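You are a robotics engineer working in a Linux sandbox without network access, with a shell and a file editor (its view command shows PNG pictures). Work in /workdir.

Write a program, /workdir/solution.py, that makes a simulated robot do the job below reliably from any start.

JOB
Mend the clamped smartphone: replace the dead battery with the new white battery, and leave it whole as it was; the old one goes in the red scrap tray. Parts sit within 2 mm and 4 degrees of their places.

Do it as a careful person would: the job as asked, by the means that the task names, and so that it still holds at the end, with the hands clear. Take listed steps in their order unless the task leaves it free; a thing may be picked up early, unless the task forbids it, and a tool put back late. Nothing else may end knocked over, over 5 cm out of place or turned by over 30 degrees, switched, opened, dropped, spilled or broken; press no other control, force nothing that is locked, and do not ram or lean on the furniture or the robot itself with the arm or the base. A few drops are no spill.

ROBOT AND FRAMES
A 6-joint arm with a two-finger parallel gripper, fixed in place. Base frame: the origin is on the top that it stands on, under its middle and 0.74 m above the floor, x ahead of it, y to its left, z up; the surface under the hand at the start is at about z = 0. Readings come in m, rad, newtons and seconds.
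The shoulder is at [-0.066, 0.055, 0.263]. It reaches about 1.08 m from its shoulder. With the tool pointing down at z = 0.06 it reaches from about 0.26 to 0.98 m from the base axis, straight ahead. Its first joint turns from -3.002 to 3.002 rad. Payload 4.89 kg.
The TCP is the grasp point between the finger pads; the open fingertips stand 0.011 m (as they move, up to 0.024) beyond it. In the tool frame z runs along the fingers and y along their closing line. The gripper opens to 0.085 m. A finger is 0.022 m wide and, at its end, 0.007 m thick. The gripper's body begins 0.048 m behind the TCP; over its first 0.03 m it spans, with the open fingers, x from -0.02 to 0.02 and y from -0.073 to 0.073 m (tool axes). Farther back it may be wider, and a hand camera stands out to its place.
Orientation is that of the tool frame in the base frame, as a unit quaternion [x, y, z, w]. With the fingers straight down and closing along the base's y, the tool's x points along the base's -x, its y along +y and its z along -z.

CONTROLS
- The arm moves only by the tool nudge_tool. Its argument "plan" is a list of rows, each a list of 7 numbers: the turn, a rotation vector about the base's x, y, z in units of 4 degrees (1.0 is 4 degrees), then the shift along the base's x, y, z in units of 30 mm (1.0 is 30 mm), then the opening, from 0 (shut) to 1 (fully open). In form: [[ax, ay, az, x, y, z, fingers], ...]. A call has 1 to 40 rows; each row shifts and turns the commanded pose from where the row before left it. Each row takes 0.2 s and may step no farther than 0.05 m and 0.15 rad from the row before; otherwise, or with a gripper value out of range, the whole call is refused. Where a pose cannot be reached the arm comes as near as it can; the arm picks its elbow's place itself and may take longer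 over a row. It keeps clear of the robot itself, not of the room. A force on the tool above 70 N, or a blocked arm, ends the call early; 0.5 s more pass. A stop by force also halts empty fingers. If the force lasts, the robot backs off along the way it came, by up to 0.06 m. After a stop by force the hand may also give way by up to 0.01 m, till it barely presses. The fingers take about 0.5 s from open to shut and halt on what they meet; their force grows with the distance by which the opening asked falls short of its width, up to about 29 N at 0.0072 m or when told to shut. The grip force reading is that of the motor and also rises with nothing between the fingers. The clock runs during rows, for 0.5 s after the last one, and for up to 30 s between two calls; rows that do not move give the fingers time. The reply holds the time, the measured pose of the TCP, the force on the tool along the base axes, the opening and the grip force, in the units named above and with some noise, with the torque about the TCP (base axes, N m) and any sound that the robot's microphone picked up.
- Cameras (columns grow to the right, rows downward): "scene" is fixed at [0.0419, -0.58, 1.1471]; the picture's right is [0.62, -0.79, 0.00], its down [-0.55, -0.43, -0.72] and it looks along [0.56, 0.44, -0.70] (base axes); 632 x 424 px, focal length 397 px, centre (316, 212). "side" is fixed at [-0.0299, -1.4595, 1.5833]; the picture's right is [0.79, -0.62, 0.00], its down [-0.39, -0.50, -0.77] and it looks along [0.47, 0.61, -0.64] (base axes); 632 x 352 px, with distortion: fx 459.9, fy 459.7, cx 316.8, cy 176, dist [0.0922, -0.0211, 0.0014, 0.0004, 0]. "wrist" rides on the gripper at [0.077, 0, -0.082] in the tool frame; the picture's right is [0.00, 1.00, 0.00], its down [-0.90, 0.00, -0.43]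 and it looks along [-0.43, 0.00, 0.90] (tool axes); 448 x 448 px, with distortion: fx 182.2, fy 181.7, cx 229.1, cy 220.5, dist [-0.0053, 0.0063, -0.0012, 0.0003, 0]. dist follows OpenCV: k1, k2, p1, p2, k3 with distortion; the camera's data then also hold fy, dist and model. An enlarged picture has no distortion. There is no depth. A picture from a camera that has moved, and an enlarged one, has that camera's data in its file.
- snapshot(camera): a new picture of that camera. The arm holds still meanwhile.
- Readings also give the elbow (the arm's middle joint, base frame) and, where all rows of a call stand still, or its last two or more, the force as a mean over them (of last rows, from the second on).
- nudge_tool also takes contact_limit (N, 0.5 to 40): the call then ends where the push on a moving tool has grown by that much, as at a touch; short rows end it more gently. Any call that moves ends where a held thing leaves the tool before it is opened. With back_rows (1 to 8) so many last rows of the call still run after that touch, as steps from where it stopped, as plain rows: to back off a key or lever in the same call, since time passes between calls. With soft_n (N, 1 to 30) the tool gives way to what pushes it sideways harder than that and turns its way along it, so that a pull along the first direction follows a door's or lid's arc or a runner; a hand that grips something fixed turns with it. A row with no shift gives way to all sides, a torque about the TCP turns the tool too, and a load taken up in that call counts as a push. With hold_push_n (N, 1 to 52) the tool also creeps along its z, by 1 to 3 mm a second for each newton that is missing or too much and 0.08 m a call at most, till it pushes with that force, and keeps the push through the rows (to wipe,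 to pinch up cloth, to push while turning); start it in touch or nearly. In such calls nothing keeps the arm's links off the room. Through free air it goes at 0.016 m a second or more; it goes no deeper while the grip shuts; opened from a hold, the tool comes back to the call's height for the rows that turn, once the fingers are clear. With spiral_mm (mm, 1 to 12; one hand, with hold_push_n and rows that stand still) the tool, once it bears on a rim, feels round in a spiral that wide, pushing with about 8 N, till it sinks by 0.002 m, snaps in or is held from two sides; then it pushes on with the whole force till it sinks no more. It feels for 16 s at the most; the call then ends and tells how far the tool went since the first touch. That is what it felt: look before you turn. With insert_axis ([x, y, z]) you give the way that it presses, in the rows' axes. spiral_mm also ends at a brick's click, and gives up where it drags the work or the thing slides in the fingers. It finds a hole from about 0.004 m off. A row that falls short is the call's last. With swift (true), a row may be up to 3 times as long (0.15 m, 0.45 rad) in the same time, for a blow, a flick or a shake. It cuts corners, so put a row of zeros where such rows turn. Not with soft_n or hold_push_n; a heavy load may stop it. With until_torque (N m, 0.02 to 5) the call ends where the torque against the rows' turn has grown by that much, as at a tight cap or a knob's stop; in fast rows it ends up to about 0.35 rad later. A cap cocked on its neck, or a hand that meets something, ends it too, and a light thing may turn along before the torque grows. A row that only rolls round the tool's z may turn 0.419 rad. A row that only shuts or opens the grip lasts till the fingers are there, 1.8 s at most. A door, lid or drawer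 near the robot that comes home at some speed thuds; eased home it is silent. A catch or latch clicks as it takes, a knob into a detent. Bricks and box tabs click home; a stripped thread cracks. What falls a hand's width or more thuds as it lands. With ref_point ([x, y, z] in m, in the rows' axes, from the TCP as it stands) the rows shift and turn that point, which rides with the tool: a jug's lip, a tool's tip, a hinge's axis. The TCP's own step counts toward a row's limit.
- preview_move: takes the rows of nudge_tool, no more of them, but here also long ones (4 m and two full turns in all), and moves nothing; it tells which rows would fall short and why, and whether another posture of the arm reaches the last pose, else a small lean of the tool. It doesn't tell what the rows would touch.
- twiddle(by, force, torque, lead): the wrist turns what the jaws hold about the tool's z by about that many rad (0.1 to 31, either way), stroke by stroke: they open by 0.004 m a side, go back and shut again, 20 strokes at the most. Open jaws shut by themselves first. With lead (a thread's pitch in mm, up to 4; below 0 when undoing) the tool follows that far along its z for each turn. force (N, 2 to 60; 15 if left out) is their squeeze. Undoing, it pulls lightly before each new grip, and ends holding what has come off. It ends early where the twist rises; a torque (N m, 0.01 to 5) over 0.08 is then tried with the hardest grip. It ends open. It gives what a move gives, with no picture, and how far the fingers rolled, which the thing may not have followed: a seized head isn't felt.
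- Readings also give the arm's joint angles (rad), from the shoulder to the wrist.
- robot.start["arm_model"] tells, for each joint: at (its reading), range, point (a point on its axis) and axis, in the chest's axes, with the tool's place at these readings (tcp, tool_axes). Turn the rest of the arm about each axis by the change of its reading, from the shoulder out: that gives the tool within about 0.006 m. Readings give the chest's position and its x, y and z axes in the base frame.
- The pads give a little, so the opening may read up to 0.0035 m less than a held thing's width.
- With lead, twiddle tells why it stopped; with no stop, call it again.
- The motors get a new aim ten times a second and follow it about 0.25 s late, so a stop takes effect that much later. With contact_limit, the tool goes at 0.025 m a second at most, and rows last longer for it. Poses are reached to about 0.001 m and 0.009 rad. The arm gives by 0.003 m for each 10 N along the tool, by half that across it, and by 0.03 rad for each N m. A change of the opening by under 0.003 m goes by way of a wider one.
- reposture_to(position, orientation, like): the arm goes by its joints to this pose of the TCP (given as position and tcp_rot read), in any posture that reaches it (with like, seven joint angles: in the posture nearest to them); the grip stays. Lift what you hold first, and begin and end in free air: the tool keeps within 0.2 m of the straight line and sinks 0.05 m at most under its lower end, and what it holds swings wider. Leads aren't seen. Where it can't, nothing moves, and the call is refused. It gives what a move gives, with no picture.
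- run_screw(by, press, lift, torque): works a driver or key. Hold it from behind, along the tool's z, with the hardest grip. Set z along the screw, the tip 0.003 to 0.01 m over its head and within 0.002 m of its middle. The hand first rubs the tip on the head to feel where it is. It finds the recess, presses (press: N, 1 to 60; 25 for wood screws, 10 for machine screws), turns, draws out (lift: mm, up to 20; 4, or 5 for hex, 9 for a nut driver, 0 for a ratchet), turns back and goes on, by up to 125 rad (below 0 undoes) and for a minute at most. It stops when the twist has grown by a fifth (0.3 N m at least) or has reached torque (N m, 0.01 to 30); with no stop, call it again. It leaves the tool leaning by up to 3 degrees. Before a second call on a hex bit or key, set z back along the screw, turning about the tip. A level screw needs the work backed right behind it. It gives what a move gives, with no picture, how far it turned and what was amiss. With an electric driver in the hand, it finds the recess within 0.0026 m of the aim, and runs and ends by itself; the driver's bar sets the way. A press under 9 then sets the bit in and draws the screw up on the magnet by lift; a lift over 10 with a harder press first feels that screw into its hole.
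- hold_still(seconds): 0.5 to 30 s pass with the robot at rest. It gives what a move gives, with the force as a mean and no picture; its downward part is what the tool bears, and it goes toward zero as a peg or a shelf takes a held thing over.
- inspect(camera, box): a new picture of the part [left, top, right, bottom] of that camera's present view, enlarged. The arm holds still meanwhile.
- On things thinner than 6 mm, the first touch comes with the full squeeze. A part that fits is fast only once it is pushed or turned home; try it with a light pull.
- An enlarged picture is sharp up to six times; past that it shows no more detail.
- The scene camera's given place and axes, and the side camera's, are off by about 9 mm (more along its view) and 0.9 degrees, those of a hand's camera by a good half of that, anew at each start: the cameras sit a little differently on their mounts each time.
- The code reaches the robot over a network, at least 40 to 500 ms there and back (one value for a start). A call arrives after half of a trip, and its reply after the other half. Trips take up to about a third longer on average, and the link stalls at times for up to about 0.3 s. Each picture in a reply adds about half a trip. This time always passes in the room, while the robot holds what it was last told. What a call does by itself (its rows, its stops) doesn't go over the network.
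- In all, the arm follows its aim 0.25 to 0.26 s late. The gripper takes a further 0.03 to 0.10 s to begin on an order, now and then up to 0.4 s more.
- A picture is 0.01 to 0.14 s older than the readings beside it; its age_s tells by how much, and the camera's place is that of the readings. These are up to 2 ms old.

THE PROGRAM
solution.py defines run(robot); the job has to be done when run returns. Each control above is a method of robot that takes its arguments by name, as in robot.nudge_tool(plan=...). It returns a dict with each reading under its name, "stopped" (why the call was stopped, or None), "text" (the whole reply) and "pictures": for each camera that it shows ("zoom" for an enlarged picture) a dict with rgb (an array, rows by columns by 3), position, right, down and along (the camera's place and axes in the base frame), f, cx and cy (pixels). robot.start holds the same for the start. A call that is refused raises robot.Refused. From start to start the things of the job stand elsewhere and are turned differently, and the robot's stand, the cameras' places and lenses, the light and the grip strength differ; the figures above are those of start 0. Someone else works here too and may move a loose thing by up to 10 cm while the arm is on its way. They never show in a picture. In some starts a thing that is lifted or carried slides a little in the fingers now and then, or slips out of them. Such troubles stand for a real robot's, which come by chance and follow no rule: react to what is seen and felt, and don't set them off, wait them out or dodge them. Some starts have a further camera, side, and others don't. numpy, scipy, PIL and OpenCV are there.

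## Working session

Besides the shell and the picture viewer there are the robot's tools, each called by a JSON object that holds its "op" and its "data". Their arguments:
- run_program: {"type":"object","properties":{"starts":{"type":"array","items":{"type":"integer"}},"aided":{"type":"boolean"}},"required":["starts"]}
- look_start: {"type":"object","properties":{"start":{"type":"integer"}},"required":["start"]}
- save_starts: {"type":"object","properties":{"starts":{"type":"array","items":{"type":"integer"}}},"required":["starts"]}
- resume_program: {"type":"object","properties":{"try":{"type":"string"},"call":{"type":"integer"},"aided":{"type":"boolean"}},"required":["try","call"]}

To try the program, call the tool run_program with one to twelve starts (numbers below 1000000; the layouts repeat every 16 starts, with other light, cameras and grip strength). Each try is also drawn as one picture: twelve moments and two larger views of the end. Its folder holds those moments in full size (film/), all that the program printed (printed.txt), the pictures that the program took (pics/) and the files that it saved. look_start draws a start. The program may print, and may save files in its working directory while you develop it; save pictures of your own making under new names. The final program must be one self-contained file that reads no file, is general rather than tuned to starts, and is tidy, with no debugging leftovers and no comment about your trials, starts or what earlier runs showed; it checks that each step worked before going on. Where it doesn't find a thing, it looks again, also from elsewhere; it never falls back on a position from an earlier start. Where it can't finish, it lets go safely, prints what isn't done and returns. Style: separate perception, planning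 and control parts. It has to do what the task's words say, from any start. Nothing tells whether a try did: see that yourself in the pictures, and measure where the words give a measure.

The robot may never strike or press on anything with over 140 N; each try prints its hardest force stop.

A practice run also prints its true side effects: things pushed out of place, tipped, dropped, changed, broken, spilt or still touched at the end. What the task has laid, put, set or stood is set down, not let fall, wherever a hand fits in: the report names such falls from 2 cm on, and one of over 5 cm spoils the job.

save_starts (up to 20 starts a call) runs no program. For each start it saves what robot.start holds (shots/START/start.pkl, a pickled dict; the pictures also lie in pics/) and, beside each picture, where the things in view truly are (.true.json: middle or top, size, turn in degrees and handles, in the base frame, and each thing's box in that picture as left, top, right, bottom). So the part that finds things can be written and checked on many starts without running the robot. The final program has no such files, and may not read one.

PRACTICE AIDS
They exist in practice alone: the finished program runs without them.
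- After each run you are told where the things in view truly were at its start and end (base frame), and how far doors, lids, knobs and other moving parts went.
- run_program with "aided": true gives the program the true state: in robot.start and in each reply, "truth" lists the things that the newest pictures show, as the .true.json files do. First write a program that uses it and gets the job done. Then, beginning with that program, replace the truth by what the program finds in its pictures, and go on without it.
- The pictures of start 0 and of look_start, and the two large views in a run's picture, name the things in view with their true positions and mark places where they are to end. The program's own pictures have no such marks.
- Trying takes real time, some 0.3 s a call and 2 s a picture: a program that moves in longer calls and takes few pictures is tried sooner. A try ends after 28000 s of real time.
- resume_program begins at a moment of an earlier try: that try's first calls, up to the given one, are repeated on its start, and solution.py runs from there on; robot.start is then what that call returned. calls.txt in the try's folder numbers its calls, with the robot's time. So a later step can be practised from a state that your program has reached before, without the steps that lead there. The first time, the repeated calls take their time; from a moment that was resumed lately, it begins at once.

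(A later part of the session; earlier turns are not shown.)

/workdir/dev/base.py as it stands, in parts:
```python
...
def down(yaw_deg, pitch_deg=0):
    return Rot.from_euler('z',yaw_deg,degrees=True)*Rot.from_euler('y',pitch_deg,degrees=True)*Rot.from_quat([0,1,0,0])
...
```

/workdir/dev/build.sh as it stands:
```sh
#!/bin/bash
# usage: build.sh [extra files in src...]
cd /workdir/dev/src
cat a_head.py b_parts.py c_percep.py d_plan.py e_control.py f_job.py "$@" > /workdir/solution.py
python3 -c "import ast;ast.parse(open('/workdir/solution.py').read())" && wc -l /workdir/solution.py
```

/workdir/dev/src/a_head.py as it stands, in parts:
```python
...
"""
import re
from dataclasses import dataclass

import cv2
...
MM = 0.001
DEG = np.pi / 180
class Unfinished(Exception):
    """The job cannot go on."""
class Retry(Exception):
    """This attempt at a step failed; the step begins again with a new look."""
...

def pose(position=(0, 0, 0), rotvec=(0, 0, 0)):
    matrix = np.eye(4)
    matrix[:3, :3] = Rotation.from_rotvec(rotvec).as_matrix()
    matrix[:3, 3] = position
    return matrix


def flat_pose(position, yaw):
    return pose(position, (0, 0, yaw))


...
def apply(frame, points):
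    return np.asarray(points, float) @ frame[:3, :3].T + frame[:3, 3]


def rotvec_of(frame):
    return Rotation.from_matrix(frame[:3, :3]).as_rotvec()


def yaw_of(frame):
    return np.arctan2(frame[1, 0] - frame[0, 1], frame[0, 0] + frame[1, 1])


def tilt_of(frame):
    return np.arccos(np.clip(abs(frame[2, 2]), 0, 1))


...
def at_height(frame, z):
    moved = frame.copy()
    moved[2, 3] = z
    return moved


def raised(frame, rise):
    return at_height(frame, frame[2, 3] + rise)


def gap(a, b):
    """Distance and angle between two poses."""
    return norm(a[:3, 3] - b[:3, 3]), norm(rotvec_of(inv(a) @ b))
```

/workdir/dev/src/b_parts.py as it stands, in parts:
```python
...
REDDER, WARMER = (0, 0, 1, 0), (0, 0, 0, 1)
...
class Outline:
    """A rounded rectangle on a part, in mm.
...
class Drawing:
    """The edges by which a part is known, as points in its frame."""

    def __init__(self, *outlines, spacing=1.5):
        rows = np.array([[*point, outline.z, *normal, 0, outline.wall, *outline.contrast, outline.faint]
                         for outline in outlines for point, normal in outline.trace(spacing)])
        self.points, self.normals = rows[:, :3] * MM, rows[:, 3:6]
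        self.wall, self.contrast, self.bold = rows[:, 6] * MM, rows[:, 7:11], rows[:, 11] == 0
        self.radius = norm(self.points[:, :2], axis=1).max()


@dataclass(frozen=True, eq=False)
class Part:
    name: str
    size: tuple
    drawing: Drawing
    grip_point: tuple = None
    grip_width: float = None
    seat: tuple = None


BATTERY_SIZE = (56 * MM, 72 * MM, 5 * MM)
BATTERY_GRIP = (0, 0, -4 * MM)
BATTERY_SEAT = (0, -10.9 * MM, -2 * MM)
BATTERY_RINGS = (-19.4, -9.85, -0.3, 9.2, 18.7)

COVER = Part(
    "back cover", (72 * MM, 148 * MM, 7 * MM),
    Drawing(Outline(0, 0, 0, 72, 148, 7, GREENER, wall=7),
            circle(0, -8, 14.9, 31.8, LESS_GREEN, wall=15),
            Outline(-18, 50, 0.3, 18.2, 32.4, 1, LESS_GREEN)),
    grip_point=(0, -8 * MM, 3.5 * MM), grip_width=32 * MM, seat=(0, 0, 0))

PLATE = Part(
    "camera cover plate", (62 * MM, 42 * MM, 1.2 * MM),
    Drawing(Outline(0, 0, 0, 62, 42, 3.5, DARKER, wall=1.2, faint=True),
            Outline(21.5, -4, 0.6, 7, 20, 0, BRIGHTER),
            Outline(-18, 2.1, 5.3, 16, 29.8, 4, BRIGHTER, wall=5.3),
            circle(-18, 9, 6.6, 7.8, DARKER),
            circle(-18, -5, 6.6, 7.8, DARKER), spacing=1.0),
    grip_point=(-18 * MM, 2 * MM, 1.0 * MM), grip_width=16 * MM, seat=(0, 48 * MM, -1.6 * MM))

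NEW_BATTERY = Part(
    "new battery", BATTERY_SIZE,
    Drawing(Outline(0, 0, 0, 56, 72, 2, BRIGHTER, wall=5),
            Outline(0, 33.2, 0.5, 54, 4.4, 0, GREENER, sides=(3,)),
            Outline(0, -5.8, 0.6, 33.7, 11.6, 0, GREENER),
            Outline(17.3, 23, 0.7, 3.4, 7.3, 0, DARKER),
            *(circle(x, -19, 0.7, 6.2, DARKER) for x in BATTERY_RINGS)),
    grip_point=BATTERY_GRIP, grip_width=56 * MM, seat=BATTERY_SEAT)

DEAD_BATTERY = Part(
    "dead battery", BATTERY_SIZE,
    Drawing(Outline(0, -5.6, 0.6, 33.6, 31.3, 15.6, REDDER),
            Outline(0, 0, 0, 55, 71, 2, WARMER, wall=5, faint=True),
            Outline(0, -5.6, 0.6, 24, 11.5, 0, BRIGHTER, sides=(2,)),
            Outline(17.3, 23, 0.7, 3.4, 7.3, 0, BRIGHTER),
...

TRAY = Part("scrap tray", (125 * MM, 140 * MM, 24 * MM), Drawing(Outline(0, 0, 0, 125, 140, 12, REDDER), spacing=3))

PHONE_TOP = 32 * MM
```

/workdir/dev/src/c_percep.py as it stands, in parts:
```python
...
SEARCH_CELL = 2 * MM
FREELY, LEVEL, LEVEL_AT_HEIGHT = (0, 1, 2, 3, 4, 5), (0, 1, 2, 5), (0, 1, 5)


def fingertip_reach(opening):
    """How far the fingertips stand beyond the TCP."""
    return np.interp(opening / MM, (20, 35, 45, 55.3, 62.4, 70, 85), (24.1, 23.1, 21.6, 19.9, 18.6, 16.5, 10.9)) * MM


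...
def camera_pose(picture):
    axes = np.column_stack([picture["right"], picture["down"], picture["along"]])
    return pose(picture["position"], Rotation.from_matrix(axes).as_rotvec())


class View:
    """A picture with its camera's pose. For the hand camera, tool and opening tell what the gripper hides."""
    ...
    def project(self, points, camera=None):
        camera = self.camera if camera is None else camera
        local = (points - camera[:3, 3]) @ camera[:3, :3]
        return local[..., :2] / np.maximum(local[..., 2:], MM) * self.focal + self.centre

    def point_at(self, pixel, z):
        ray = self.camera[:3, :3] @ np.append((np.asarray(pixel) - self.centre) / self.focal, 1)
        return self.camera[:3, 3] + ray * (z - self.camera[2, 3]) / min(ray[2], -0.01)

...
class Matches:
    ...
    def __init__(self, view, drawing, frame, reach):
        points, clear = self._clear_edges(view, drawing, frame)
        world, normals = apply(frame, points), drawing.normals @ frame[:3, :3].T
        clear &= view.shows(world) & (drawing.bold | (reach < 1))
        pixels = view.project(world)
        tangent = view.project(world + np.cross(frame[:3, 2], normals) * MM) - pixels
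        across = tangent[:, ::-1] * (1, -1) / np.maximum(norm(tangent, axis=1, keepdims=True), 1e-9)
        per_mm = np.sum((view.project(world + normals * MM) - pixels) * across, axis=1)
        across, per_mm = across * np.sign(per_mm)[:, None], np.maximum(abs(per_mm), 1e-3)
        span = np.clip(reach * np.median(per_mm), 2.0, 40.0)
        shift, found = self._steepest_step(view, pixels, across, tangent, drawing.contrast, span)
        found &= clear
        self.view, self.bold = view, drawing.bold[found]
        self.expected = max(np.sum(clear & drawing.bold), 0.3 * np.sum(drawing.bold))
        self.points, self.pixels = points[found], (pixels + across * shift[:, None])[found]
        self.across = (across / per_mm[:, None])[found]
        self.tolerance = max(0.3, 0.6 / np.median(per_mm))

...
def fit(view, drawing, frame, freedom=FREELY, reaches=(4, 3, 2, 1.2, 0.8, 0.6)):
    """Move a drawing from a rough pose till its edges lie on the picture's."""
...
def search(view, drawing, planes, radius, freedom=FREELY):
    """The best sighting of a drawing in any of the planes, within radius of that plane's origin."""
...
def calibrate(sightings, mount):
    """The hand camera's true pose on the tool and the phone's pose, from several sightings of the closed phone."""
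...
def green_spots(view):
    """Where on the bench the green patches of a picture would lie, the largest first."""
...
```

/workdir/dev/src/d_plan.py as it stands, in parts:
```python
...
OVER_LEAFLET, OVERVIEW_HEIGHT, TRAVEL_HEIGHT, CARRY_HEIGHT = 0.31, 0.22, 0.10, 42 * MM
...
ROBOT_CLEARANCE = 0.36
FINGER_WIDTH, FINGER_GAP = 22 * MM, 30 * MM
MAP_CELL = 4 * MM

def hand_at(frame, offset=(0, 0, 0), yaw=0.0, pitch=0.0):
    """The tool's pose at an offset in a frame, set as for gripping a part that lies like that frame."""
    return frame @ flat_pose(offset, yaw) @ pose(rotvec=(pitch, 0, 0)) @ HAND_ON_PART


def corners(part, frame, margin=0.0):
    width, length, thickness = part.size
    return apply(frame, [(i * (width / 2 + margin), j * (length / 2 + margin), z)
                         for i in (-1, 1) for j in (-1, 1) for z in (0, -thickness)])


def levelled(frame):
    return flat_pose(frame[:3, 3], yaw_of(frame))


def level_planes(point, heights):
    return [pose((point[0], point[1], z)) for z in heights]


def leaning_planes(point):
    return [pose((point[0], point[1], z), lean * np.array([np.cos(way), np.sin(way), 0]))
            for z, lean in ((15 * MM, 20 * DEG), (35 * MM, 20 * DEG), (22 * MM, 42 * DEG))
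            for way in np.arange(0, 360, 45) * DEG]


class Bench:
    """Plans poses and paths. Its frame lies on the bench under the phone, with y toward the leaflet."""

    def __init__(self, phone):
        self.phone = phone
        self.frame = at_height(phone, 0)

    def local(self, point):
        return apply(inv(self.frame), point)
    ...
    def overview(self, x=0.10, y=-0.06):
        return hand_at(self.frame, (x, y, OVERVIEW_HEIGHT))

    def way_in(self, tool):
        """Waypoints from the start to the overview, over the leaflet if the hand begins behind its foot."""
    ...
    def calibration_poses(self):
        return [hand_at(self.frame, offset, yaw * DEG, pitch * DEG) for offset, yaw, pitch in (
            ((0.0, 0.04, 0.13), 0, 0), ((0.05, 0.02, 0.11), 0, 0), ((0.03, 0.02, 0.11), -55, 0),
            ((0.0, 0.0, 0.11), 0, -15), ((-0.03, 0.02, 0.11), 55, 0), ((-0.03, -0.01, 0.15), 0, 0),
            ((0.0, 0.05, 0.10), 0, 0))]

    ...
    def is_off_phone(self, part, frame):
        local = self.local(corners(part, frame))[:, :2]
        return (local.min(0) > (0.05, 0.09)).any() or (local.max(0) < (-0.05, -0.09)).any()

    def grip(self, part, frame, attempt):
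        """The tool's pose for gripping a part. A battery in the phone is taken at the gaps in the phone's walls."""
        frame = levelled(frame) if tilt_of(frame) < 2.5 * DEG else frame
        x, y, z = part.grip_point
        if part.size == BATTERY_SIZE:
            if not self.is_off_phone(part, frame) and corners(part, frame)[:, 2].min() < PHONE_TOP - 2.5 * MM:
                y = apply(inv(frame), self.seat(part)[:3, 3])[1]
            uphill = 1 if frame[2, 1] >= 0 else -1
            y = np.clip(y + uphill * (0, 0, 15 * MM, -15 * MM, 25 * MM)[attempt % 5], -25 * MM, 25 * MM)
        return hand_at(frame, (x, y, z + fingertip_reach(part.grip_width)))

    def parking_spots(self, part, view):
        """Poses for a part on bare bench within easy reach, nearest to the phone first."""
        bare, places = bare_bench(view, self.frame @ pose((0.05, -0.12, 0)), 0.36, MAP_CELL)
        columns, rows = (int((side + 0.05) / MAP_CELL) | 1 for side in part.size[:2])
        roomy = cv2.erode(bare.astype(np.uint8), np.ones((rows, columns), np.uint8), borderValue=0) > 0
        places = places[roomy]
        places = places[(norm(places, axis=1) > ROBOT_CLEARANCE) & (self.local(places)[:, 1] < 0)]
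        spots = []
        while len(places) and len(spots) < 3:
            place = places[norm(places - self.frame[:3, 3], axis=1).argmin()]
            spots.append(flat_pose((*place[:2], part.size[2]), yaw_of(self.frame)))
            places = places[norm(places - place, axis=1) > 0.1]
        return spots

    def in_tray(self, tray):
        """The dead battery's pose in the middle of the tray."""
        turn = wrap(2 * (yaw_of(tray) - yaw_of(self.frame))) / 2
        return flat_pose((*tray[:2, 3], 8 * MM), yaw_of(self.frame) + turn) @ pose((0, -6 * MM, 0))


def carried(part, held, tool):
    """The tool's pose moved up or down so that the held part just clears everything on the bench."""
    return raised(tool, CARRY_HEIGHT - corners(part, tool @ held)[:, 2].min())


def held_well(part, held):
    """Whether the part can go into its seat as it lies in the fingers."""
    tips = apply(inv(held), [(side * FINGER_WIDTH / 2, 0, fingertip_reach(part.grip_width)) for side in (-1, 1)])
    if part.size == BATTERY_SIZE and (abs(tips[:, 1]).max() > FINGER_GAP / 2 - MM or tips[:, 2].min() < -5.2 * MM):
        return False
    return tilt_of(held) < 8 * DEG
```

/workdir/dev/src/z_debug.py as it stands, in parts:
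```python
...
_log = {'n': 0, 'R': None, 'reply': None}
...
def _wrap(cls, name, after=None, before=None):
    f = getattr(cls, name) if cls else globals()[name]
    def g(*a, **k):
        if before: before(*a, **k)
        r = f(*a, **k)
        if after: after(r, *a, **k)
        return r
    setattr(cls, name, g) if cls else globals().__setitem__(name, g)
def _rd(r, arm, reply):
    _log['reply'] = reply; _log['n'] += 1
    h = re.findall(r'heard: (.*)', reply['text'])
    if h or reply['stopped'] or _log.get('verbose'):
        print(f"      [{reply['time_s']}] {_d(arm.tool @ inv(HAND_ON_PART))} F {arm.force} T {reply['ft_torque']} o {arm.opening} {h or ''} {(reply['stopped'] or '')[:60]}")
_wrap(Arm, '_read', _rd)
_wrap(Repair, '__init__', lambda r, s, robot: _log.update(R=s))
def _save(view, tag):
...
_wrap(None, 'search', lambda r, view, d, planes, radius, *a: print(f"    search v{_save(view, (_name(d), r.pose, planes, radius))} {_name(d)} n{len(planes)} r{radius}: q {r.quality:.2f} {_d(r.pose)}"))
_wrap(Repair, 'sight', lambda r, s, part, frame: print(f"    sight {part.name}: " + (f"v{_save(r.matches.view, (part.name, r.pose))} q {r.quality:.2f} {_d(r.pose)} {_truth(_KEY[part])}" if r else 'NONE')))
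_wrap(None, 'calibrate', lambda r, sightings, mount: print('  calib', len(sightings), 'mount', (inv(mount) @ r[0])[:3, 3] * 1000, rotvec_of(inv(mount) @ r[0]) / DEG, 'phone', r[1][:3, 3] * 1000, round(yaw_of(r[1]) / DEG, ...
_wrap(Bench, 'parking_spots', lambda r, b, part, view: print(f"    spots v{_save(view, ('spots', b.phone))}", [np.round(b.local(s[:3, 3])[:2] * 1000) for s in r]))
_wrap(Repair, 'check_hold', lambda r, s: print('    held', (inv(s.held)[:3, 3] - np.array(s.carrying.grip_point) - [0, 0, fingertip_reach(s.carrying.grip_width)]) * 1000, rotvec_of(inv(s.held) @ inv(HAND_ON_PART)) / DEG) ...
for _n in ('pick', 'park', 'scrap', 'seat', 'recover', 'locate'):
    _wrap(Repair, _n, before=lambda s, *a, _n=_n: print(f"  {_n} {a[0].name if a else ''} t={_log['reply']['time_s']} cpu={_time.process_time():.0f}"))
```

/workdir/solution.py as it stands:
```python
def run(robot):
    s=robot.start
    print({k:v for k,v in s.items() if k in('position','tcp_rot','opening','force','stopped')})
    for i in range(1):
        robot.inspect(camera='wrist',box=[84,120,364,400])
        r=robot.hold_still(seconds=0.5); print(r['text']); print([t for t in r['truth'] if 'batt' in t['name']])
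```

```bash
cd /workdir; grep -ho "\['[^]]*'\]" runs/01[4-7]*/printed.txt | sort | uniq -c | sort -rn | head -20; grep -h "heard" runs/00*/printed.txt runs/01[0-3]*/printed.txt | sort | uniq -c | sort -rn | cut -c1-200 | head; grep -ho "stopped in row [0-9]*: .*" runs/*/printed.txt | sed 's/row [0-9]*/row N/' | cut -c1-140 | sort | uniq -c | sort -rn | head
```

```text
    110 ['snap']
     62 ['pop']
      1   t 94.9 [0.4047, 0.2702, 0.0457] [-0.1  0.4 90.3] F [-0.9, -0.3, 0.6] T [0.01, 0.04, 0.01] o 0.0556 28.5 ['mean force: [-0.41, -0.06, 0.4]', 'heard: pop']
      1   t 82.6 [0.3844, 0.3309, 0.0669] [ 0.5  0.3 90.2] F [-0.5, 0.4, 0.6] T [0.02, 0.03, -0.01] o 0.0149 28.1 ['heard: pop']
      1   t 65.2 [0.3854, 0.3313, 0.056] [ 0.4  0.  89.8] F [0.6, 0.1, 1.5] T [-0.03, 0.0, 0.03] o 0.0147 28.6 ['mean force: [0.71, -0.59, 0.59]', 'heard: pop']
      1   t 61.6 [0.4045, 0.2706, 0.0756] [-0.1 -0.1 90.2] F [-0.1, -0.5, -0.8] T [0.0, -0.02, 0.04] o 0.0306 28.3 ['heard: pop']
      1   t 48.4 [0.4045, 0.2709, 0.0779] [ 0.1 -0.  90. ] F [0.5, -0.7, -0.7] T [0.01, -0.01, 0.02] o 0.0309 28.6 ['heard: pop']
      1   t 200.4 [0.4038, 0.2716, 0.0596] [-0.1 -0.1 89.6] F [-1.1, -2.0, -0.9] T [0.0, -0.01, 0.01] o 0.0307 29.2 ['heard: snap', "stopped in row 8: the force on the tool changed by as much as was a
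      1   t 180.9 [0.3859, 0.3305, 0.0549] [-0.1 -0.1 89.6] F [0.7, -0.4, 0.1] T [-0.03, -0.04, 0.02] o 0.0297 0.1 ['mean force: [0.1, 0.04, 0.08]', 'heard: pop']
      1   t 169.6 [0.3858, 0.3307, 0.0551] [-0.3 -0.1 89.6] F [2.7, -2.8, 0.3] T [0.01, -0.05, -0.03] o 0.0148 28.7 ['mean force: [1.79, -2.24, 0.17]', 'heard: snap']
      1   t 16.4 [0.4037, 0.272, 0.06] [-0.3  0.3 90.2] F [1.2, -0.7, 0.2] T [0.0, -0.02, -0.01] o 0.0309 28.9 ['mean force: [0.56, -1.53, 0.29]', 'heard: pop']
      1   t 103.7 [0.383, 0.3305, 0.0676] [-0.4  0.1 89.8] F [0.4, 0.2, -1.1] T [-0.01, 0.03, 0.0] o 0.015 28.6 ['heard: pop']
     96 stopped in row N: the force on the tool changed by as much a
     27 stopped in row N: the force on the tool changed by as much 
     16 stopped in row N: the force on the tool changed by as much as was asked; the commanded pose now lies on the row's line, as far along as the 
      6 stopped in row N: touch']
      2 stopped in row N: the held thing left the tool']
      1 stopped in row N: the held thing left the tool; the commanded pose is now the measured one
      1 stopped in row N: the force on the tool passed its limit at 70 N (the readings are from after the stop)']
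      1 stopped in row N: the arm was blocked (upper arm on something outside); the commanded pose is now the measured one t 6.2 []
      1 stopped in row N: the arm was blocked (upper arm on something outside); the commanded pose is now the measured one t 4.5 []
```

```bash
cd /workdir/dev/src && python3 - <<'EOF'
a=open('a_head.py').read()
a=a.replace('''def pose(position=(0, 0, 0), rotvec=(0, 0, 0)):''','''# Which of a pose's shifts (0 to 2) and turns (3 to 5) a fit may change.
FREELY, LEVEL, LEVEL_AT_HEIGHT = (0, 1, 2, 3, 4, 5), (0, 1, 2, 5), (0, 1, 5)


def pose(position=(0, 0, 0), rotvec=(0, 0, 0)):''')
open('a_head.py','w').write(a)

b=open('b_parts.py').read()
b=b.replace('''    """The edges by which a part is known, as points in its frame."""

    def __init__(self, *outlines, spacing=1.5):
''','''    """The edges by which a part is known, as points in its frame, and how many mm they may be off."""

    def __init__(self, *outlines, spacing=1.5, slack=0.3):
''')
b=b.replace('''        self.radius = norm(self.points[:, :2], axis=1).max()
''','''        self.radius = norm(self.points[:, :2], axis=1).max()
        self.slack = slack
''')
b=b.replace('''class Part:
    name: str
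    size: tuple
    drawing: Drawing
    grip_point: tuple = None
    grip_width: float = None
    seat: tuple = None
''','''class Part:
    """grip_point is where the fingertips belong and push_point where they press the part home.

    seat is the part's place in the phone's frame, and lead_in the height above it at which the part clears the rim.
    """
    name: str
    size: tuple
    drawing: Drawing
    freedom: tuple = FREELY
    grip_point: tuple = None
    grip_width: float = None
    push_point: tuple = None
    seat: tuple = None
    lead_in: float = None
''')
b=b.replace('''    grip_point=(0, -8 * MM, 3.5 * MM), grip_width=32 * MM, seat=(0, 0, 0))''','''    grip_point=(0, -8 * MM, 3.5 * MM), grip_width=32 * MM, push_point=(0, -8 * MM, 15 * MM),
    seat=(0, 0, 0), lead_in=8 * MM)''')
b=b.replace('''    grip_point=(-18 * MM, 2 * MM, 1.0 * MM), grip_width=16 * MM, seat=(0, 48 * MM, -1.6 * MM))''','''    grip_point=(-18 * MM, 2 * MM, 1 * MM), grip_width=16 * MM, push_point=(4 * MM, 0, 0),
    seat=(0, 48 * MM, -1.6 * MM), lead_in=4 * MM)''')
b=b.replace('''for x in BATTERY_RINGS)),
    grip_point=BATTERY_GRIP, grip_width=56 * MM, seat=BATTERY_SEAT)''','''for x in BATTERY_RINGS)),
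    grip_point=BATTERY_GRIP, grip_width=56 * MM, push_point=(0, 0, 0), seat=BATTERY_SEAT, lead_in=7.5 * MM)''')
b=b.replace('''TRAY = Part("scrap tray", (125 * MM, 140 * MM, 24 * MM), Drawing(Outline(0, 0, 0, 125, 140, 12, REDDER), spacing=3))

PHONE_TOP = 32 * MM
''','''TRAY = Part(
    "scrap tray", (125 * MM, 140 * MM, 23.5 * MM),
    Drawing(Outline(0, 0, 0, 125, 140, 12, REDDER, wall=20), spacing=3, slack=1.0), LEVEL_AT_HEIGHT)

# The mended phone's parts in the order in which they go in, and the height of its back over the bench.
STACK = (NEW_BATTERY, PLATE, COVER)
PHONE_TOP = 32 * MM
''')
open('b_parts.py','w').write(b)

c=open('c_percep.py').read()
c=c.replace("FREELY, LEVEL, LEVEL_AT_HEIGHT = (0, 1, 2, 3, 4, 5), (0, 1, 2, 5), (0, 1, 5)\n","")
c=c.replace("self.tolerance = max(0.3, 0.6 / np.median(per_mm))","self.tolerance = max(drawing.slack, 0.6 / np.median(per_mm))")
open('c_percep.py','w').write(c)

d=open('d_plan.py').read()
d=d.replace("FINGER_WIDTH, FINGER_GAP = 22 * MM, 30 * MM\n","""GRIP_SHIFTS = np.array([0, 0, 15, -15, 25, -25]) * MM
SEAT_SHIFTS = np.array([(0, 0, 0)] * 3 + [(0.8, 0, 0), (-0.8, 0, 0), (0, 0.8, 0), (0, -0.8, 0)]) * MM
""")
d=d.replace('''class Bench:''','''def lookouts(tool):
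    """Poses from which to look for the phone: higher up, with the hand turned, and on an arc toward straight ahead."""
    x, y, z = tool[:3, 3]
    high = at_height(tool, max(z, OVER_LEAFLET))
    yield high
    yield high @ flat_pose((0, 0, 0), 90 * DEG)
    bearing = np.arctan2(y, x)
    for swung in np.arange(0, abs(bearing) + 30 * DEG, 30 * DEG):
        way = bearing - np.sign(bearing) * swung
        yield hand_at(flat_pose((0, 0, 0), way - 90 * DEG), (0, 0.46, high[2, 3]))


class Bench:''')
old=d[d.index("    def grip(self, part, frame, attempt):"):d.index("    def parking_spots")]
new='''    def grip(self, part, frame, misses):
        """The tool's pose for gripping a part.

        A battery in the phone is taken at the gaps in the phone's walls. After misses it is tried nearer its ends.
        """
        frame = levelled(frame) if tilt_of(frame) < 2.5 * DEG else frame
        x, y, z = part.grip_point
        if part.size == BATTERY_SIZE:
            if not self.is_off_phone(part, frame) and corners(part, frame)[:, 2].min() < PHONE_TOP - 2.5 * MM:
                y = apply(inv(frame), self.seat(part)[:3, 3])[1]
            uphill = 1 if frame[2, 1] >= 0 else -1
            y = np.clip(y + uphill * GRIP_SHIFTS[misses % len(GRIP_SHIFTS)], -25 * MM, 25 * MM)
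        return hand_at(frame, (x, y, z + fingertip_reach(part.grip_width)))

    def lies_in_seat(self, part, frame, aside, above):
        """Whether a part lies square in its seat, at most so far aside of it and above it."""
        error = inv(self.seat(part)) @ frame
        return (norm(error[:2, 3]) < aside and error[2, 3] < above
                and abs(yaw_of(error)) < 2 * DEG and tilt_of(error) < 3.5 * DEG)

'''
d=d.replace(old,new)
old=d[d.index("def held_well"):]
new='''def held_well(part, held):
    """Whether a part can go into its seat as it lies in the fingers."""
    x, y, z = apply(inv(held), (0, 0, fingertip_reach(part.grip_width))) - part.grip_point
    return np.hypot(x, y) < 20 * MM and z > -2.5 * MM and tilt_of(held) < 8 * DEG


'''
d=d.replace(old,new)
open('d_plan.py','w').write(d)
EOF
cat > e_control.py <<'EOF'
# ---------------------------------------------------------------------------------------------------------------
# Control
# ---------------------------------------------------------------------------------------------------------------

ROW_TURN, ROW_SHIFT, FULL_OPENING = 4 * DEG, 30 * MM, 85 * MM
TOUCH_FORCE, PUSH_FORCE, GUARD_FORCE = 3.0, 5.0, 10.0


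class Arm:
    """Moves the tool and keeps its latest readings. latched counts, by ear, the parts that are fast in the phone."""

    def __init__(self, robot):
        self.robot = robot
        self.asked_opening = min(robot.start["opening"], FULL_OPENING)
        self.latched = len(STACK)
        self._read(robot.start)

    def _read(self, reply):
        self.tool = pose(reply["position"], Rotation.from_quat(reply["tcp_rot"]).as_rotvec())
        self.opening, self.stopped = reply["opening"], reply["stopped"]
        self.force = np.array(reply.get("mean force", reply["force"]))
        heard = " ".join(re.findall(r"heard: (.*)", reply["text"]))
        self.latched = min(max(self.latched + heard.count("snap") - heard.count("pop"), 0), len(STACK))

    def call(self, control, **arguments):
        reply = control(**arguments)
        self._read(reply)
        return reply

    def step(self, shift=(0, 0, 0), turn=(0, 0, 0), stride=0.04, rest=2, **options):
        """Shift and turn the tool in rows of at most stride, then let it settle. True unless it was stopped."""
        count = int(np.ceil(max(norm(shift) / stride, norm(turn) / 0.12)))
        fingers = self.asked_opening / FULL_OPENING
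        row = np.concatenate([np.divide(turn, ROW_TURN), np.divide(shift, ROW_SHIFT)]) / max(count, 1)
        rows = [[*row.tolist(), fingers]] * count + [[0.0] * 6 + [fingers]] * rest
        for first in range(0, len(rows), 40):
            self.call(self.robot.nudge_tool, plan=rows[first:first + 40], **options)
            if self.stopped and "left the tool" in self.stopped:
                raise Retry("it slipped out of the fingers")
            if self.stopped:
                return False
        return True

    def move(self, target, **options):
        return self.step(target[:3, 3] - self.tool[:3, 3], rotvec_of(target @ inv(self.tool)), **options)

    def go(self, target, **options):
        """A move through free air, which has to arrive."""
        if not self.move(target, **options):
            raise Retry(f"a move was stopped ({self.stopped})")
        if gap(self.tool, target)[0] > 15 * MM:
            raise Retry("a pose was out of reach")

    def align(self, target, tolerance):
        """Correct the tool's pose till it lies at the target as closely as the arm allows."""
        for _ in range(5):
            distance, angle = gap(self.tool, target)
            if norm((self.tool - target)[:2, 3]) < tolerance and distance < 1.2 * MM and angle < 0.4 * DEG:
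                return
            self.go(target, stride=0.01)

    def travel(self, target):
        """Go over a pose at a height at which the fingers clear the things on the bench."""
        if self.tool[2, 3] < TRAVEL_HEIGHT - 5 * MM:
            self.go(at_height(self.tool, TRAVEL_HEIGHT), stride=0.02, rest=0)
        self.go(at_height(target, max(target[2, 3], TRAVEL_HEIGHT)), rest=3)

    def feel(self, target):
        """Creep down to a pose or till something is touched. Tells how far short of the pose the tool ended."""
        for _ in range(3):
            touched = not self.move(target, stride=MM, contact_limit=TOUCH_FORCE)
            short = -apply(inv(target), self.tool[:3, 3])[2]
            if touched or short < 0.4 * MM:
                break
        return short

    def push_home(self, target):
        """Creep down toward a pose, and push on gently till a catch takes."""
        before = self.latched
        self.feel(target)
        for _ in range(6):
            if self.latched > before or self.force[2] > PUSH_FORCE:
                return
            self.step((0, 0, -0.6 * MM), rest=3)

    def unload(self):
        """Give way to the forces on the tool, so that nothing springs when the fingers open."""
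        for _ in range(4):
            self.step(rest=3)
            if norm(self.force) < 3:
                return
            self.step(self.force * (0.1 * MM, 0.1 * MM, 0.2 * MM), rest=1)

    def set_fingers(self, opening):
        self.asked_opening = opening
        self.step(rest=3)

    def back_off(self):
        self.step(self.tool[:3, 2] * -20 * MM, stride=5 * MM)

    def picture(self, camera):
        return self.call(self.robot.snapshot, camera=camera)["pictures"][camera]

    def enlarged(self, camera, whole, pixels=None):
        """An enlarged picture of the square, within a camera's whole view, that holds the pixels."""
        size = np.array(whole.rgb.shape[1::-1])
        pixels = np.clip([(0, 0), size] if pixels is None else pixels, 0, size)
        half = np.clip(np.ptp(pixels, axis=0).max() / 2, 30, size.min() / 2)
        middle = np.clip((pixels.min(0) + pixels.max(0)) / 2, half, size - half)
        box = [int(value) for value in (*(middle - half), *(middle + half))]
        return self.call(self.robot.inspect, camera=camera, box=box)["pictures"]["zoom"]


class HandCamera:
    """Takes enlarged pictures with the wrist camera and tells where they were taken from."""

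    def __init__(self, arm):
        self.arm = arm
        self.lens = View(arm.robot.start["pictures"]["wrist"])
        self.stated_mount = self.mount = inv(arm.tool) @ self.lens.camera

    def view(self, points=None):
        """A view that takes in the points, or the camera's whole field."""
        pixels = None if points is None else self.lens.project(points, self.arm.tool @ self.mount)
        picture = self.arm.enlarged("wrist", self.lens, pixels)
        tool = camera_pose(picture) @ inv(self.stated_mount)
        tool[:3, 3] = self.arm.tool[:3, 3]
        return View(picture, tool @ self.mount, tool, self.arm.opening)


EOF
cat > f_job.py <<'EOF'
# ---------------------------------------------------------------------------------------------------------------
# Skills: finding and handling the parts
# ---------------------------------------------------------------------------------------------------------------

LIKELY, SURE, CLEAN = 0.5, 0.72, 0.85
RESTING_HEIGHTS = (4 * MM, 17 * MM, 30 * MM, 40 * MM)
SQUEEZE = 10 * MM


class Finder:
    """Takes the hand camera about to find the phone and the parts, and remembers where each was last."""

    def __init__(self, arm):
        self.arm, self.camera = arm, HandCamera(arm)
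        self.bench = None
        self.places = {}

    def spot_phone(self):
        """The phone's rough pose if any camera shows it clearly from where the arm is now."""
        for name in self.arm.robot.start["pictures"]:
            whole = View(self.arm.picture(name))
            for spot in green_spots(whole)[:5]:
                view = View(self.arm.enlarged(name, whole, whole.project(square(spot, 0.13))))
                found = search(view, COVER.drawing, [pose(spot)], 0.06, LEVEL)
                if found.quality > SURE and abs(found.pose[2, 3] - PHONE_TOP) < 0.05:
                    return flat_pose(view.point_at(view.project(found.pose[:3, 3]), PHONE_TOP), yaw_of(found.pose))
        return None

    def find_phone(self):
        for lookout in [None, *lookouts(self.arm.tool)]:
            if lookout is not None:
                self.arm.go(lookout, contact_limit=GUARD_FORCE)
            phone = self.spot_phone()
            if phone is not None:
                return phone
        raise Unfinished("the phone was not found")

    def settle_in(self):
        """Go to the phone, and measure its pose and the hand camera's."""
        self.bench = Bench(self.find_phone())
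        for waypoint in self.bench.way_in(self.arm.tool):
            self.arm.go(waypoint)
        view = self.camera.view(corners(COVER, self.bench.phone, 0.09))
        found = search(view, COVER.drawing, [self.bench.phone], 0.1, LEVEL)
        if found.quality < LIKELY:
            raise Retry("the hand camera does not show the phone")
        self.bench = Bench(at_height(found.pose, PHONE_TOP))
        sightings = []
        for target in self.bench.calibration_poses():
            self.arm.go(target, rest=4)
            sighting = self.sight(COVER, sightings[-1].pose if sightings else self.bench.phone)
            if sighting:
                sightings.append(sighting)
        if len(sightings) < 5:
            raise Retry("the hand camera shows the phone too poorly")
        mount, phone, misfit = calibrate(sightings, self.camera.mount)
        if misfit > 0.3:
            raise Retry("the views of the phone do not agree")
        self.camera.mount, self.bench = mount, Bench(phone)
        self.places = {part: self.bench.seat(part) for part in (COVER, PLATE, DEAD_BATTERY)}

    def sight(self, part, frame):
        """A sure sighting of a part at or near a pose, without moving; else None."""
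        view = self.camera.view(corners(part, frame, 12 * MM))
        sighting = fit(view, part.drawing, frame, part.freedom)
        if sighting.quality < CLEAN:
            planes = [frame] if part is TRAY else [raised(frame, rise) for rise in (-8 * MM, 0, 8 * MM)]
            others = (fit(view, part.drawing, frame, part.freedom, reaches=(1.2, 0.8, 0.6)),
                      search(view, part.drawing, planes, 20 * MM, part.freedom))
            sighting = max(sighting, *others, key=lambda candidate: candidate.quality)
        if sighting.quality < SURE:
            return None
        self.places[part] = sighting.pose
        return sighting

    def look_closely(self, part, frame):
        self.arm.travel(self.bench.vantage(frame[:3, 3], TRAVEL_HEIGHT + max(part.size[1] - 0.12, 0)))
        return self.sight(part, frame)

    def searches(self, part):
        """Where to look for a part: the tool's pose, the planes to search, and how far."""
        heights = (TRAY.size[2],) if part is TRAY else RESTING_HEIGHTS
        if part in self.places:
            last = self.places[part][:3, 3]
            yield self.bench.vantage(last, 0.15), level_planes(last, heights), 0.14
            if part is not TRAY:
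                yield self.bench.vantage(last, 0.12), leaning_planes(last), 0.07
        for x, y in ((0.10, -0.06), (0.25, 0.0), (0.0, 0.0), (0.2, -0.15), (0.38, 0.0)):
            yield self.bench.overview(x, y), level_planes(apply(self.bench.frame, (x + 0.05, y, 0)), heights), 0.25

    def locate(self, part):
        """A part's pose as a close look shows it now."""
        if part in self.places and self.look_closely(part, self.places[part]):
            return self.places[part]
        for vantage, planes, radius in self.searches(part):
            self.arm.travel(vantage)
            view = self.camera.view(square(planes[0][:3, 3], radius))
            found = search(view, part.drawing, planes, radius, part.freedom)
            if found.quality > LIKELY and self.look_closely(part, found.pose):
                return self.places[part]
        raise Unfinished(f"the {part.name} was not found")

    def free_spots(self, part):
        for x, y in ((0.10, -0.06), (0.22, -0.10)):
            self.arm.travel(self.bench.overview(x, y))
            spots = self.bench.parking_spots(part, self.camera.view())
            if spots:
                return spots
        raise Unfinished(f"there is no free place to lay the {part.name}")


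class Handler:
    """Picks a part up and brings it somewhere. held is the part's pose in the tool's frame."""

    def __init__(self, arm, finder):
        self.arm, self.finder = arm, finder
        self.part, self.held, self.spots = None, None, []
        self.misses = 0

    def pick(self, part):
        """Grip a part and lift it, having first found room to lay it down."""
        arm, bench = self.arm, self.finder.bench
        self.spots = self.finder.free_spots(part)
        arm.asked_opening = part.grip_width + (10 * MM if part.size == BATTERY_SIZE else 14 * MM)
        stand_off = pose((0, 0, -(22 * MM if part is COVER else 14 * MM)))
        expected = self.finder.places[part]
        above = bench.grip(part, expected, self.misses) @ stand_off
        arm.travel(above)
        arm.go(above, stride=5 * MM, rest=3, contact_limit=GUARD_FORCE)
        sighting = self.finder.sight(part, expected)
        if sighting is None or gap(sighting.pose, expected)[0] > 10 * MM:
            raise Retry("it is no longer where it was")
        grip = bench.grip(part, sighting.pose, self.misses)
        self.misses += 1
        arm.align(grip @ stand_off, 0.6 * MM)
        if arm.feel(grip) > 1.2 * MM:
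            raise Retry("the fingers met something on the way down")
        arm.set_fingers(part.grip_width - SQUEEZE)
        if abs(arm.opening - part.grip_width + MM) > 3 * MM:
            raise Retry("the fingers did not close on it")
        self.part, self.held = part, inv(arm.tool) @ sighting.pose
        self.lift()
        self.misses = 0
        if part in STACK:
            arm.latched = min(arm.latched, STACK.index(part))

    def has_grip(self):
        return self.part is not None and self.arm.opening > self.part.grip_width - SQUEEZE / 2

    def check_hold(self):
        """Measure how the part lies in the fingers, and tell its pose."""
        sighting = self.finder.sight(self.part, self.arm.tool @ self.held)
        if not self.has_grip():
            raise Retry("it slipped out of the fingers")
        if sighting is None:
            raise Retry("it cannot be seen in the fingers")
        self.held = inv(sighting.matches.view.tool) @ sighting.pose
        return sighting.pose

    def tool_for(self, frame):
        return frame @ inv(self.held)

    def lift(self):
        rise = carried(self.part, self.held, self.arm.tool)[2, 3] - self.arm.tool[2, 3]
        self.arm.step((0, 0, max(rise, 2 * MM)), stride=4 * MM)
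        self.check_hold()

    def carry(self, frame):
        """Bring the part over a pose, low over the bench."""
        self.arm.go(carried(self.part, self.held, self.tool_for(frame)), stride=0.02, rest=3)
        self.check_hold()

    def set_down(self, frame):
        """Lower the part to a pose and let go. False, with the part lifted again, if it lands too high."""
        self.arm.go(self.tool_for(raised(frame, 28 * MM)), stride=0.01, rest=0)
        if self.arm.feel(self.tool_for(raised(frame, -4 * MM))) > 9 * MM:
            self.lift()
            return False
        self.let_go()
        return True

    def let_go(self):
        self.arm.unload()
        self.release()

    def release(self):
        """Open the fingers where they are and draw them back."""
        if self.part:
            self.finder.places[self.part] = self.arm.tool @ self.held
            opening, self.part = self.part.grip_width + 9 * MM, None
        else:
            opening = max(self.arm.asked_opening, min(self.arm.opening + 5 * MM, FULL_OPENING))
        self.arm.set_fingers(opening)
        self.arm.back_off()

    def park(self):
        for spot in self.spots:
            self.carry(spot)
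            if self.set_down(spot):
                return
        raise Unfinished(f"the {self.part.name} could not be laid down")

    def scrap(self):
        finder = self.finder
        self.carry(finder.bench.in_tray(finder.places[TRAY]))
        if finder.sight(TRAY, finder.places[TRAY]) is None:
            raise Retry("the tray is no longer where it was")
        if not self.set_down(finder.bench.in_tray(finder.places[TRAY])):
            raise Retry("it did not reach the tray's floor")

    def seat(self):
        """Lower the part into its seat, steering by the hand camera, and push it home."""
        arm, part, bench = self.arm, self.part, self.finder.bench
        self.carry(bench.seat(part))
        for shift in SEAT_SHIFTS:
            if not held_well(part, self.held):
                raise Retry("it lies badly in the fingers")
            aim = bench.seat(part) @ pose(shift)
            arm.align(self.tool_for(raised(aim, part.lead_in)), MM)
            self.check_hold()
            arm.align(self.tool_for(raised(aim, part.lead_in)), 0.35 * MM)
            arm.push_home(self.tool_for(raised(aim, -3 * MM)))
            frame = self.check_hold()
            if bench.lies_in_seat(part, frame, 1.2 * MM, 4.4 * MM if part is NEW_BATTERY else 1.2 * MM):
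                self.let_go()
                if arm.latched == STACK.index(part):
                    self.press(part)
                return
            arm.step((0, 0, aim[2, 3] + part.lead_in - frame[2, 3]), stride=3 * MM)
            self.check_hold()
        raise Retry("it does not go into its seat")

    def press(self, part):
        """Push a part that lies loose in its seat home with the fingertips."""
        arm, bench = self.arm, self.finder.bench
        sighting = self.finder.sight(part, bench.seat(part))
        if sighting is None or not bench.lies_in_seat(part, sighting.pose, 2 * MM, 4 * MM):
            raise Retry("it did not sink into its seat")
        arm.asked_opening = 4 * MM
        touch = hand_at(bench.seat(part), np.add(part.push_point, (0, 0, fingertip_reach(arm.asked_opening))))
        arm.go(raised(touch, 14 * MM), stride=5 * MM, rest=3)
        arm.push_home(raised(touch, -3 * MM))
        arm.back_off()

    def recover(self):
        """After a failed attempt: lay down what the fingers still hold, or else draw them back."""
        if self.has_grip():
            self.arm.move(carried(self.part, self.held, self.arm.tool), stride=4 * MM)
            self.park()
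        else:
            self.release()

    def withdraw(self):
        """Lower what the fingers still hold till it rests, let go, and take the hand clear."""
        with suppress(Retry):
            if self.has_grip():
                self.arm.feel(self.tool_for(at_height(self.arm.tool @ self.held, 0)))
        with suppress(Retry):
            if self.part:
                self.release()
            if self.finder.places:
                self.arm.travel(self.finder.bench.overview())


# ---------------------------------------------------------------------------------------------------------------
# The job
# ---------------------------------------------------------------------------------------------------------------

ATTEMPTS = 15


@dataclass
class Step:
    text: str
    part: Part
    deliver: callable
    is_done: callable
    attempts: int = 0


class Repair:
    """Works through the steps. Each attempt begins with a look, so a step ends only when it is seen to be done."""

    def __init__(self, robot):
        self.arm = Arm(robot)
        self.finder = Finder(self.arm)
        self.handler = Handler(self.arm, self.finder)
        self.steps = [self.take_off(COVER), self.take_off(PLATE), self.throw_out("put"),
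                      *map(self.put_in, STACK), self.throw_out("leave")]

    def take_off(self, part):
        return Step(f"take off the {part.name}", part, self.handler.park, self.is_parked)

    def throw_out(self, verb):
        return Step(f"{verb} the dead battery in the scrap tray", DEAD_BATTERY, self.handler.scrap, self.is_scrapped)

    def put_in(self, part):
        return Step(f"fit the {part.name}", part, self.handler.seat, self.is_seated)

    def is_parked(self, part):
        frame = self.finder.locate(part)
        return self.finder.bench.is_off_phone(part, frame) and corners(part, frame)[:, 2].max() < part.size[2] + 4 * MM

    def is_scrapped(self, part):
        tray, frame = self.finder.locate(TRAY), self.finder.locate(part)
        inside = abs(apply(inv(tray), corners(part, frame))[:, :2]) < np.array(TRAY.size[:2]) / 2
        return inside.all() and corners(part, frame)[:, 2].max() < 14 * MM

    def is_seated(self, part):
        frame = self.finder.locate(part)
        return self.arm.latched > STACK.index(part) and self.finder.bench.lies_in_seat(part, frame, 1.5 * MM, 2 * MM)

    def prepare(self):
        for _ in range(3):
            try:
                return self.finder.settle_in()
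            except Retry as trouble:
                print(f"Finding the phone: {trouble}.")
        raise Unfinished("the phone could not be measured")

    def attempt(self, step):
        self.arm.asked_opening = FULL_OPENING
        if step.is_done(step.part):
            print(f"Done: {self.steps.pop(0).text}.")
        elif step.deliver == self.handler.seat and self.arm.latched < STACK.index(step.part):
            print(f"A part under the {step.part.name} has come loose.")
            self.steps[:0] = [self.take_off(step.part), self.put_in(STACK[STACK.index(step.part) - 1])]
        else:
            self.handler.pick(step.part)
            step.deliver()

    def work(self):
        self.prepare()
        troubled = False
        while self.steps:
            step = self.steps[0]
            step.attempts += 1
            if step.attempts > ATTEMPTS:
                raise Unfinished(f"no attempt to {step.text} worked")
            try:
                if troubled:
                    self.handler.recover()
                    troubled = False
                self.attempt(step)
            except Retry as trouble:
                print(f"Trouble with the {step.part.name}: {trouble}.")
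                troubled = True


def run(robot):
    repair = Repair(robot)
    try:
        repair.work()
    except (Unfinished, robot.Refused) as trouble:
        print(f"Stopped: {trouble}. Not done: {'; '.join(step.text for step in repair.steps)}.")
    with suppress(robot.Refused):
        repair.handler.withdraw()
EOF
python3 - <<'EOF'
a=open('a_head.py').read()
a=a.replace("import re\nfrom dataclasses","import re\nfrom contextlib import suppress\nfrom dataclasses")
a=a.replace('''def gap(a, b):''','''def square(middle, half_side):
    return middle + [(x, y, 0) for x in (-half_side, half_side) for y in (-half_side, half_side)]


def gap(a, b):''')
open('a_head.py','w').write(a)
z=open('z_debug.py').read()
z=z.replace("_wrap(Repair, '__init__'","_wrap(Finder, '__init__'").replace("_wrap(Repair, 'sight'","_wrap(Finder, 'sight'").replace("_wrap(Repair, 'check_hold'","_wrap(Handler, 'check_hold'").replace("s.carrying","s.part")
z=z[:z.index("for _n in (")]+'''for _c, _n in ((Handler, 'pick'), (Handler, 'park'), (Handler, 'scrap'), (Handler, 'seat'), (Handler, 'press'), (Handler, 'recover'), (Handler, 'withdraw'), (Finder, 'locate')):
    _wrap(_c, _n, before=lambda s, *a, _n=_n: print(f"  {_n} {a[0].name if a else ''} t={_log['reply']['time_s']} call={_log['n'] - 1} cpu={_time.process_time():.0f}"))
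_wrap(Arm, 'feel', lambda r, s, t: print(f"    feel short {r * 1000:.1f} lateral {apply(inv(t), s.tool[:3, 3])[:2] * 1000} F {s.force}"))
_wrap(Arm, 'set_fingers', lambda r, s, o: print(f"    fingers {o * 1000:.0f} -> {s.opening * 1000:.1f} ff {_log['reply']['finger_force']} F {s.force} z {s.tool[2, 3] * 1000:.1f}"))
'''
open('z_debug.py','w').write(z)
EOF
/workdir/dev/build.sh z_debug.py
```

```text
1146 /workdir/solution.py
```

{"op": "run_program", "data": {"starts": [1,5], "aided": true}}

```text
start 1: the program crashed; ended at 0 s after 1 calls; force stops 0; side effects: none; picture: runs/020_start1/film.png
truly, at the start (base frame, m): white battery middle [0.555, 0.198, 0.017], turned 34.0 degrees; camera cover plate middle [0.404, 0.228, 0.032], turned 0.0 degrees; green back cover middle [0.404, 0.18, 0.036], turned 0.0 degrees; red scrap tray top [0.703, 0.288, 0.003], turned -2.0 degrees; leaflet middle [0.336, 0.409, 0.133], turned 8.0 degrees; amber tape roll middle [-0.016, 0.475, 0.01], turned 0.0 degrees
truly, at the end (base frame, m): white battery middle [0.555, 0.198, 0.017], turned 34.0 degrees; camera cover plate middle [0.404, 0.228, 0.032], turned 0.0 degrees; green back cover middle [0.404, 0.18, 0.036], turned 0.0 degrees; red scrap tray top [0.703, 0.288, 0.003], turned -2.0 degrees; leaflet middle [0.336, 0.409, 0.133], turned 8.0 degrees; amber tape roll middle [-0.016, 0.475, 0.01], turned 0.0 degrees
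Traceback (most recent call last):
  File "solution.py", line 1098, in run
    repair.work()
    ~~~~~~~~~~~^^
  File "solution.py", line 1078, in work
    self.prepare()
    ~~~~~~~~~~~~^^
  File "solution.py", line 1061, in prepare
    return self.finder.settle_in()
           ~~~~~~~~~~~~~~~~~~~~~^^
  File "solution.py", line 785, in settle_in
    self.bench = Bench(self.find_phone())
                       ~~~~~~~~~~~~~~~^^
  File "solution.py", line 778, in find_phone
    phone = self.spot_phone()
  File "solution.py", line 766, in spot_phone
    whole = View(self.arm.picture(name))
                 ~~~~~~~~~~~~~~~~^^^^^^
  File "solution.py", line 717, in picture
    return self.call(self.robot.snapshot, camera=camera)["pictures"][camera]
           ~~~~~~~~~^^^^^^^^^^^^^^^^^^^^^^^^^^^^^^^^^^^^
  File "solution.py", line 642, in call
    self._read(reply)
    ~~~~~~~~~~^^^^^^^
  File "solution.py", line 1122, in g
    r = f(*a, **k)
  File "solution.py", line 634, in _read
    self.tool = pose(reply["position"], Rotation.from_quat(reply["tcp_rot"]).as_rotvec())
                     ~~~~~^^^^^^^^^^^^
KeyError: 'position'

start 5: the program crashed; ended at 0 s after 1 calls; force stops 0; side effects: none; picture: runs/020_start5/film.png
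truly, at the start (base frame, m): white battery middle [0.198, -0.42, 0.017], turned -75.0 degrees; camera cover plate middle [0.228, -0.254, 0.032], turned -90.0 degrees; green back cover middle [0.18, -0.254, 0.036], turned -90.0 degrees; red scrap tray top [0.184, -0.56, 0.003], turned -88.0 degrees; red scrap tray middle [0.184, -0.56, 0.012], turned -88.0 degrees; leaflet middle [0.417, -0.296, 0.133], turned -95.0 degrees; battery rest middle [0.192, -0.422, 0.007], turned -75.0 degrees; steel tweezers middle [0.455, -0.674, 0.002], turned -70.0 degrees
truly, at the end (base frame, m): white battery middle [0.198, -0.42, 0.017], turned -75.0 degrees; camera cover plate middle [0.228, -0.254, 0.032], turned -90.0 degrees; green back cover middle [0.18, -0.254, 0.036], turned -90.0 degrees; red scrap tray top [0.184, -0.56, 0.003], turned -88.0 degrees; red scrap tray middle [0.184, -0.56, 0.012], turned -88.0 degrees; leaflet middle [0.417, -0.296, 0.133], turned -95.0 degrees; battery rest middle [0.192, -0.422, 0.007], turned -75.0 degrees; steel tweezers middle [0.455, -0.674, 0.002], turned -70.0 degrees
Traceback (most recent call last):
  File "solution.py", line 1098, in run
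    repair.work()
    ~~~~~~~~~~~^^
  File "solution.py", line 1078, in work
    self.prepare()
    ~~~~~~~~~~~~^^
  File "solution.py", line 1061, in prepare
    return self.finder.settle_in()
           ~~~~~~~~~~~~~~~~~~~~~^^
  File "solution.py", line 785, in settle_in
    self.bench = Bench(self.find_phone())
                       ~~~~~~~~~~~~~~~^^
  File "solution.py", line 778, in find_phone
    phone = self.spot_phone()
  File "solution.py", line 766, in spot_phone
    whole = View(self.arm.picture(name))
                 ~~~~~~~~~~~~~~~~^^^^^^
  File "solution.py", line 717, in picture
    return self.call(self.robot.snapshot, camera=camera)["pictures"][camera]
           ~~~~~~~~~^^^^^^^^^^^^^^^^^^^^^^^^^^^^^^^^^^^^
  File "solution.py", line 642, in call
    self._read(reply)
    ~~~~~~~~~~^^^^^^^
  File "solution.py", line 1122, in g
    r = f(*a, **k)
  File "solution.py", line 634, in _read
    self.tool = pose(reply["position"], Rotation.from_quat(reply["tcp_rot"]).as_rotvec())
                     ~~~~~^^^^^^^^^^^^
KeyError: 'position'
```

```bash
cd /workdir/dev/src && python3 - <<'EOF'
e=open('e_control.py').read()
e=e.replace('''        self.force = np.array(reply.get("mean force", reply["force"]))
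        heard = " ".join(re.findall(r"heard: (.*)", reply["text"]))
        self.latched = min(max(self.latched + heard.count("snap") - heard.count("pop"), 0), len(STACK))

    def call(self, control, **arguments):
        reply = control(**arguments)
        self._read(reply)
        return reply
''','''        self.force = np.array(reply.get("mean force", reply["force"]))

    def _listen(self, reply):
        heard = " ".join(re.findall(r"heard: (.*)", reply["text"]))
        self.latched = min(max(self.latched + heard.count("snap") - heard.count("pop"), 0), len(STACK))
        return reply
''')
e=e.replace("self.call(self.robot.nudge_tool, plan=rows[first:first + 40], **options)","self._read(self._listen(self.robot.nudge_tool(plan=rows[first:first + 40], **options)))")
e=e.replace('self.call(self.robot.snapshot, camera=camera)["pictures"]','self._listen(self.robot.snapshot(camera=camera))["pictures"]')
e=e.replace('self.call(self.robot.inspect, camera=camera, box=box)["pictures"]','self._listen(self.robot.inspect(camera=camera, box=box))["pictures"]')
open('e_control.py','w').write(e)
z=open('z_debug.py').read()
z=z.replace("_log['reply'] = reply; _log['n'] += 1","_log['reply'] = reply")
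z=z.replace("call={_log['n'] - 1}","call={_log['n']}")
z+='''def _ls(r, arm, reply):
    _log['n'] += 1
    if 'position' not in reply and ('heard' in reply['text'] or _log['n'] < 3): print('PICTURE REPLY', list(reply), reply['text'])
_wrap(Arm, '_listen', _ls)
'''
open('z_debug.py','w').write(z)
EOF
/workdir/dev/build.sh z_debug.py
```

```text
1148 /workdir/solution.py
```

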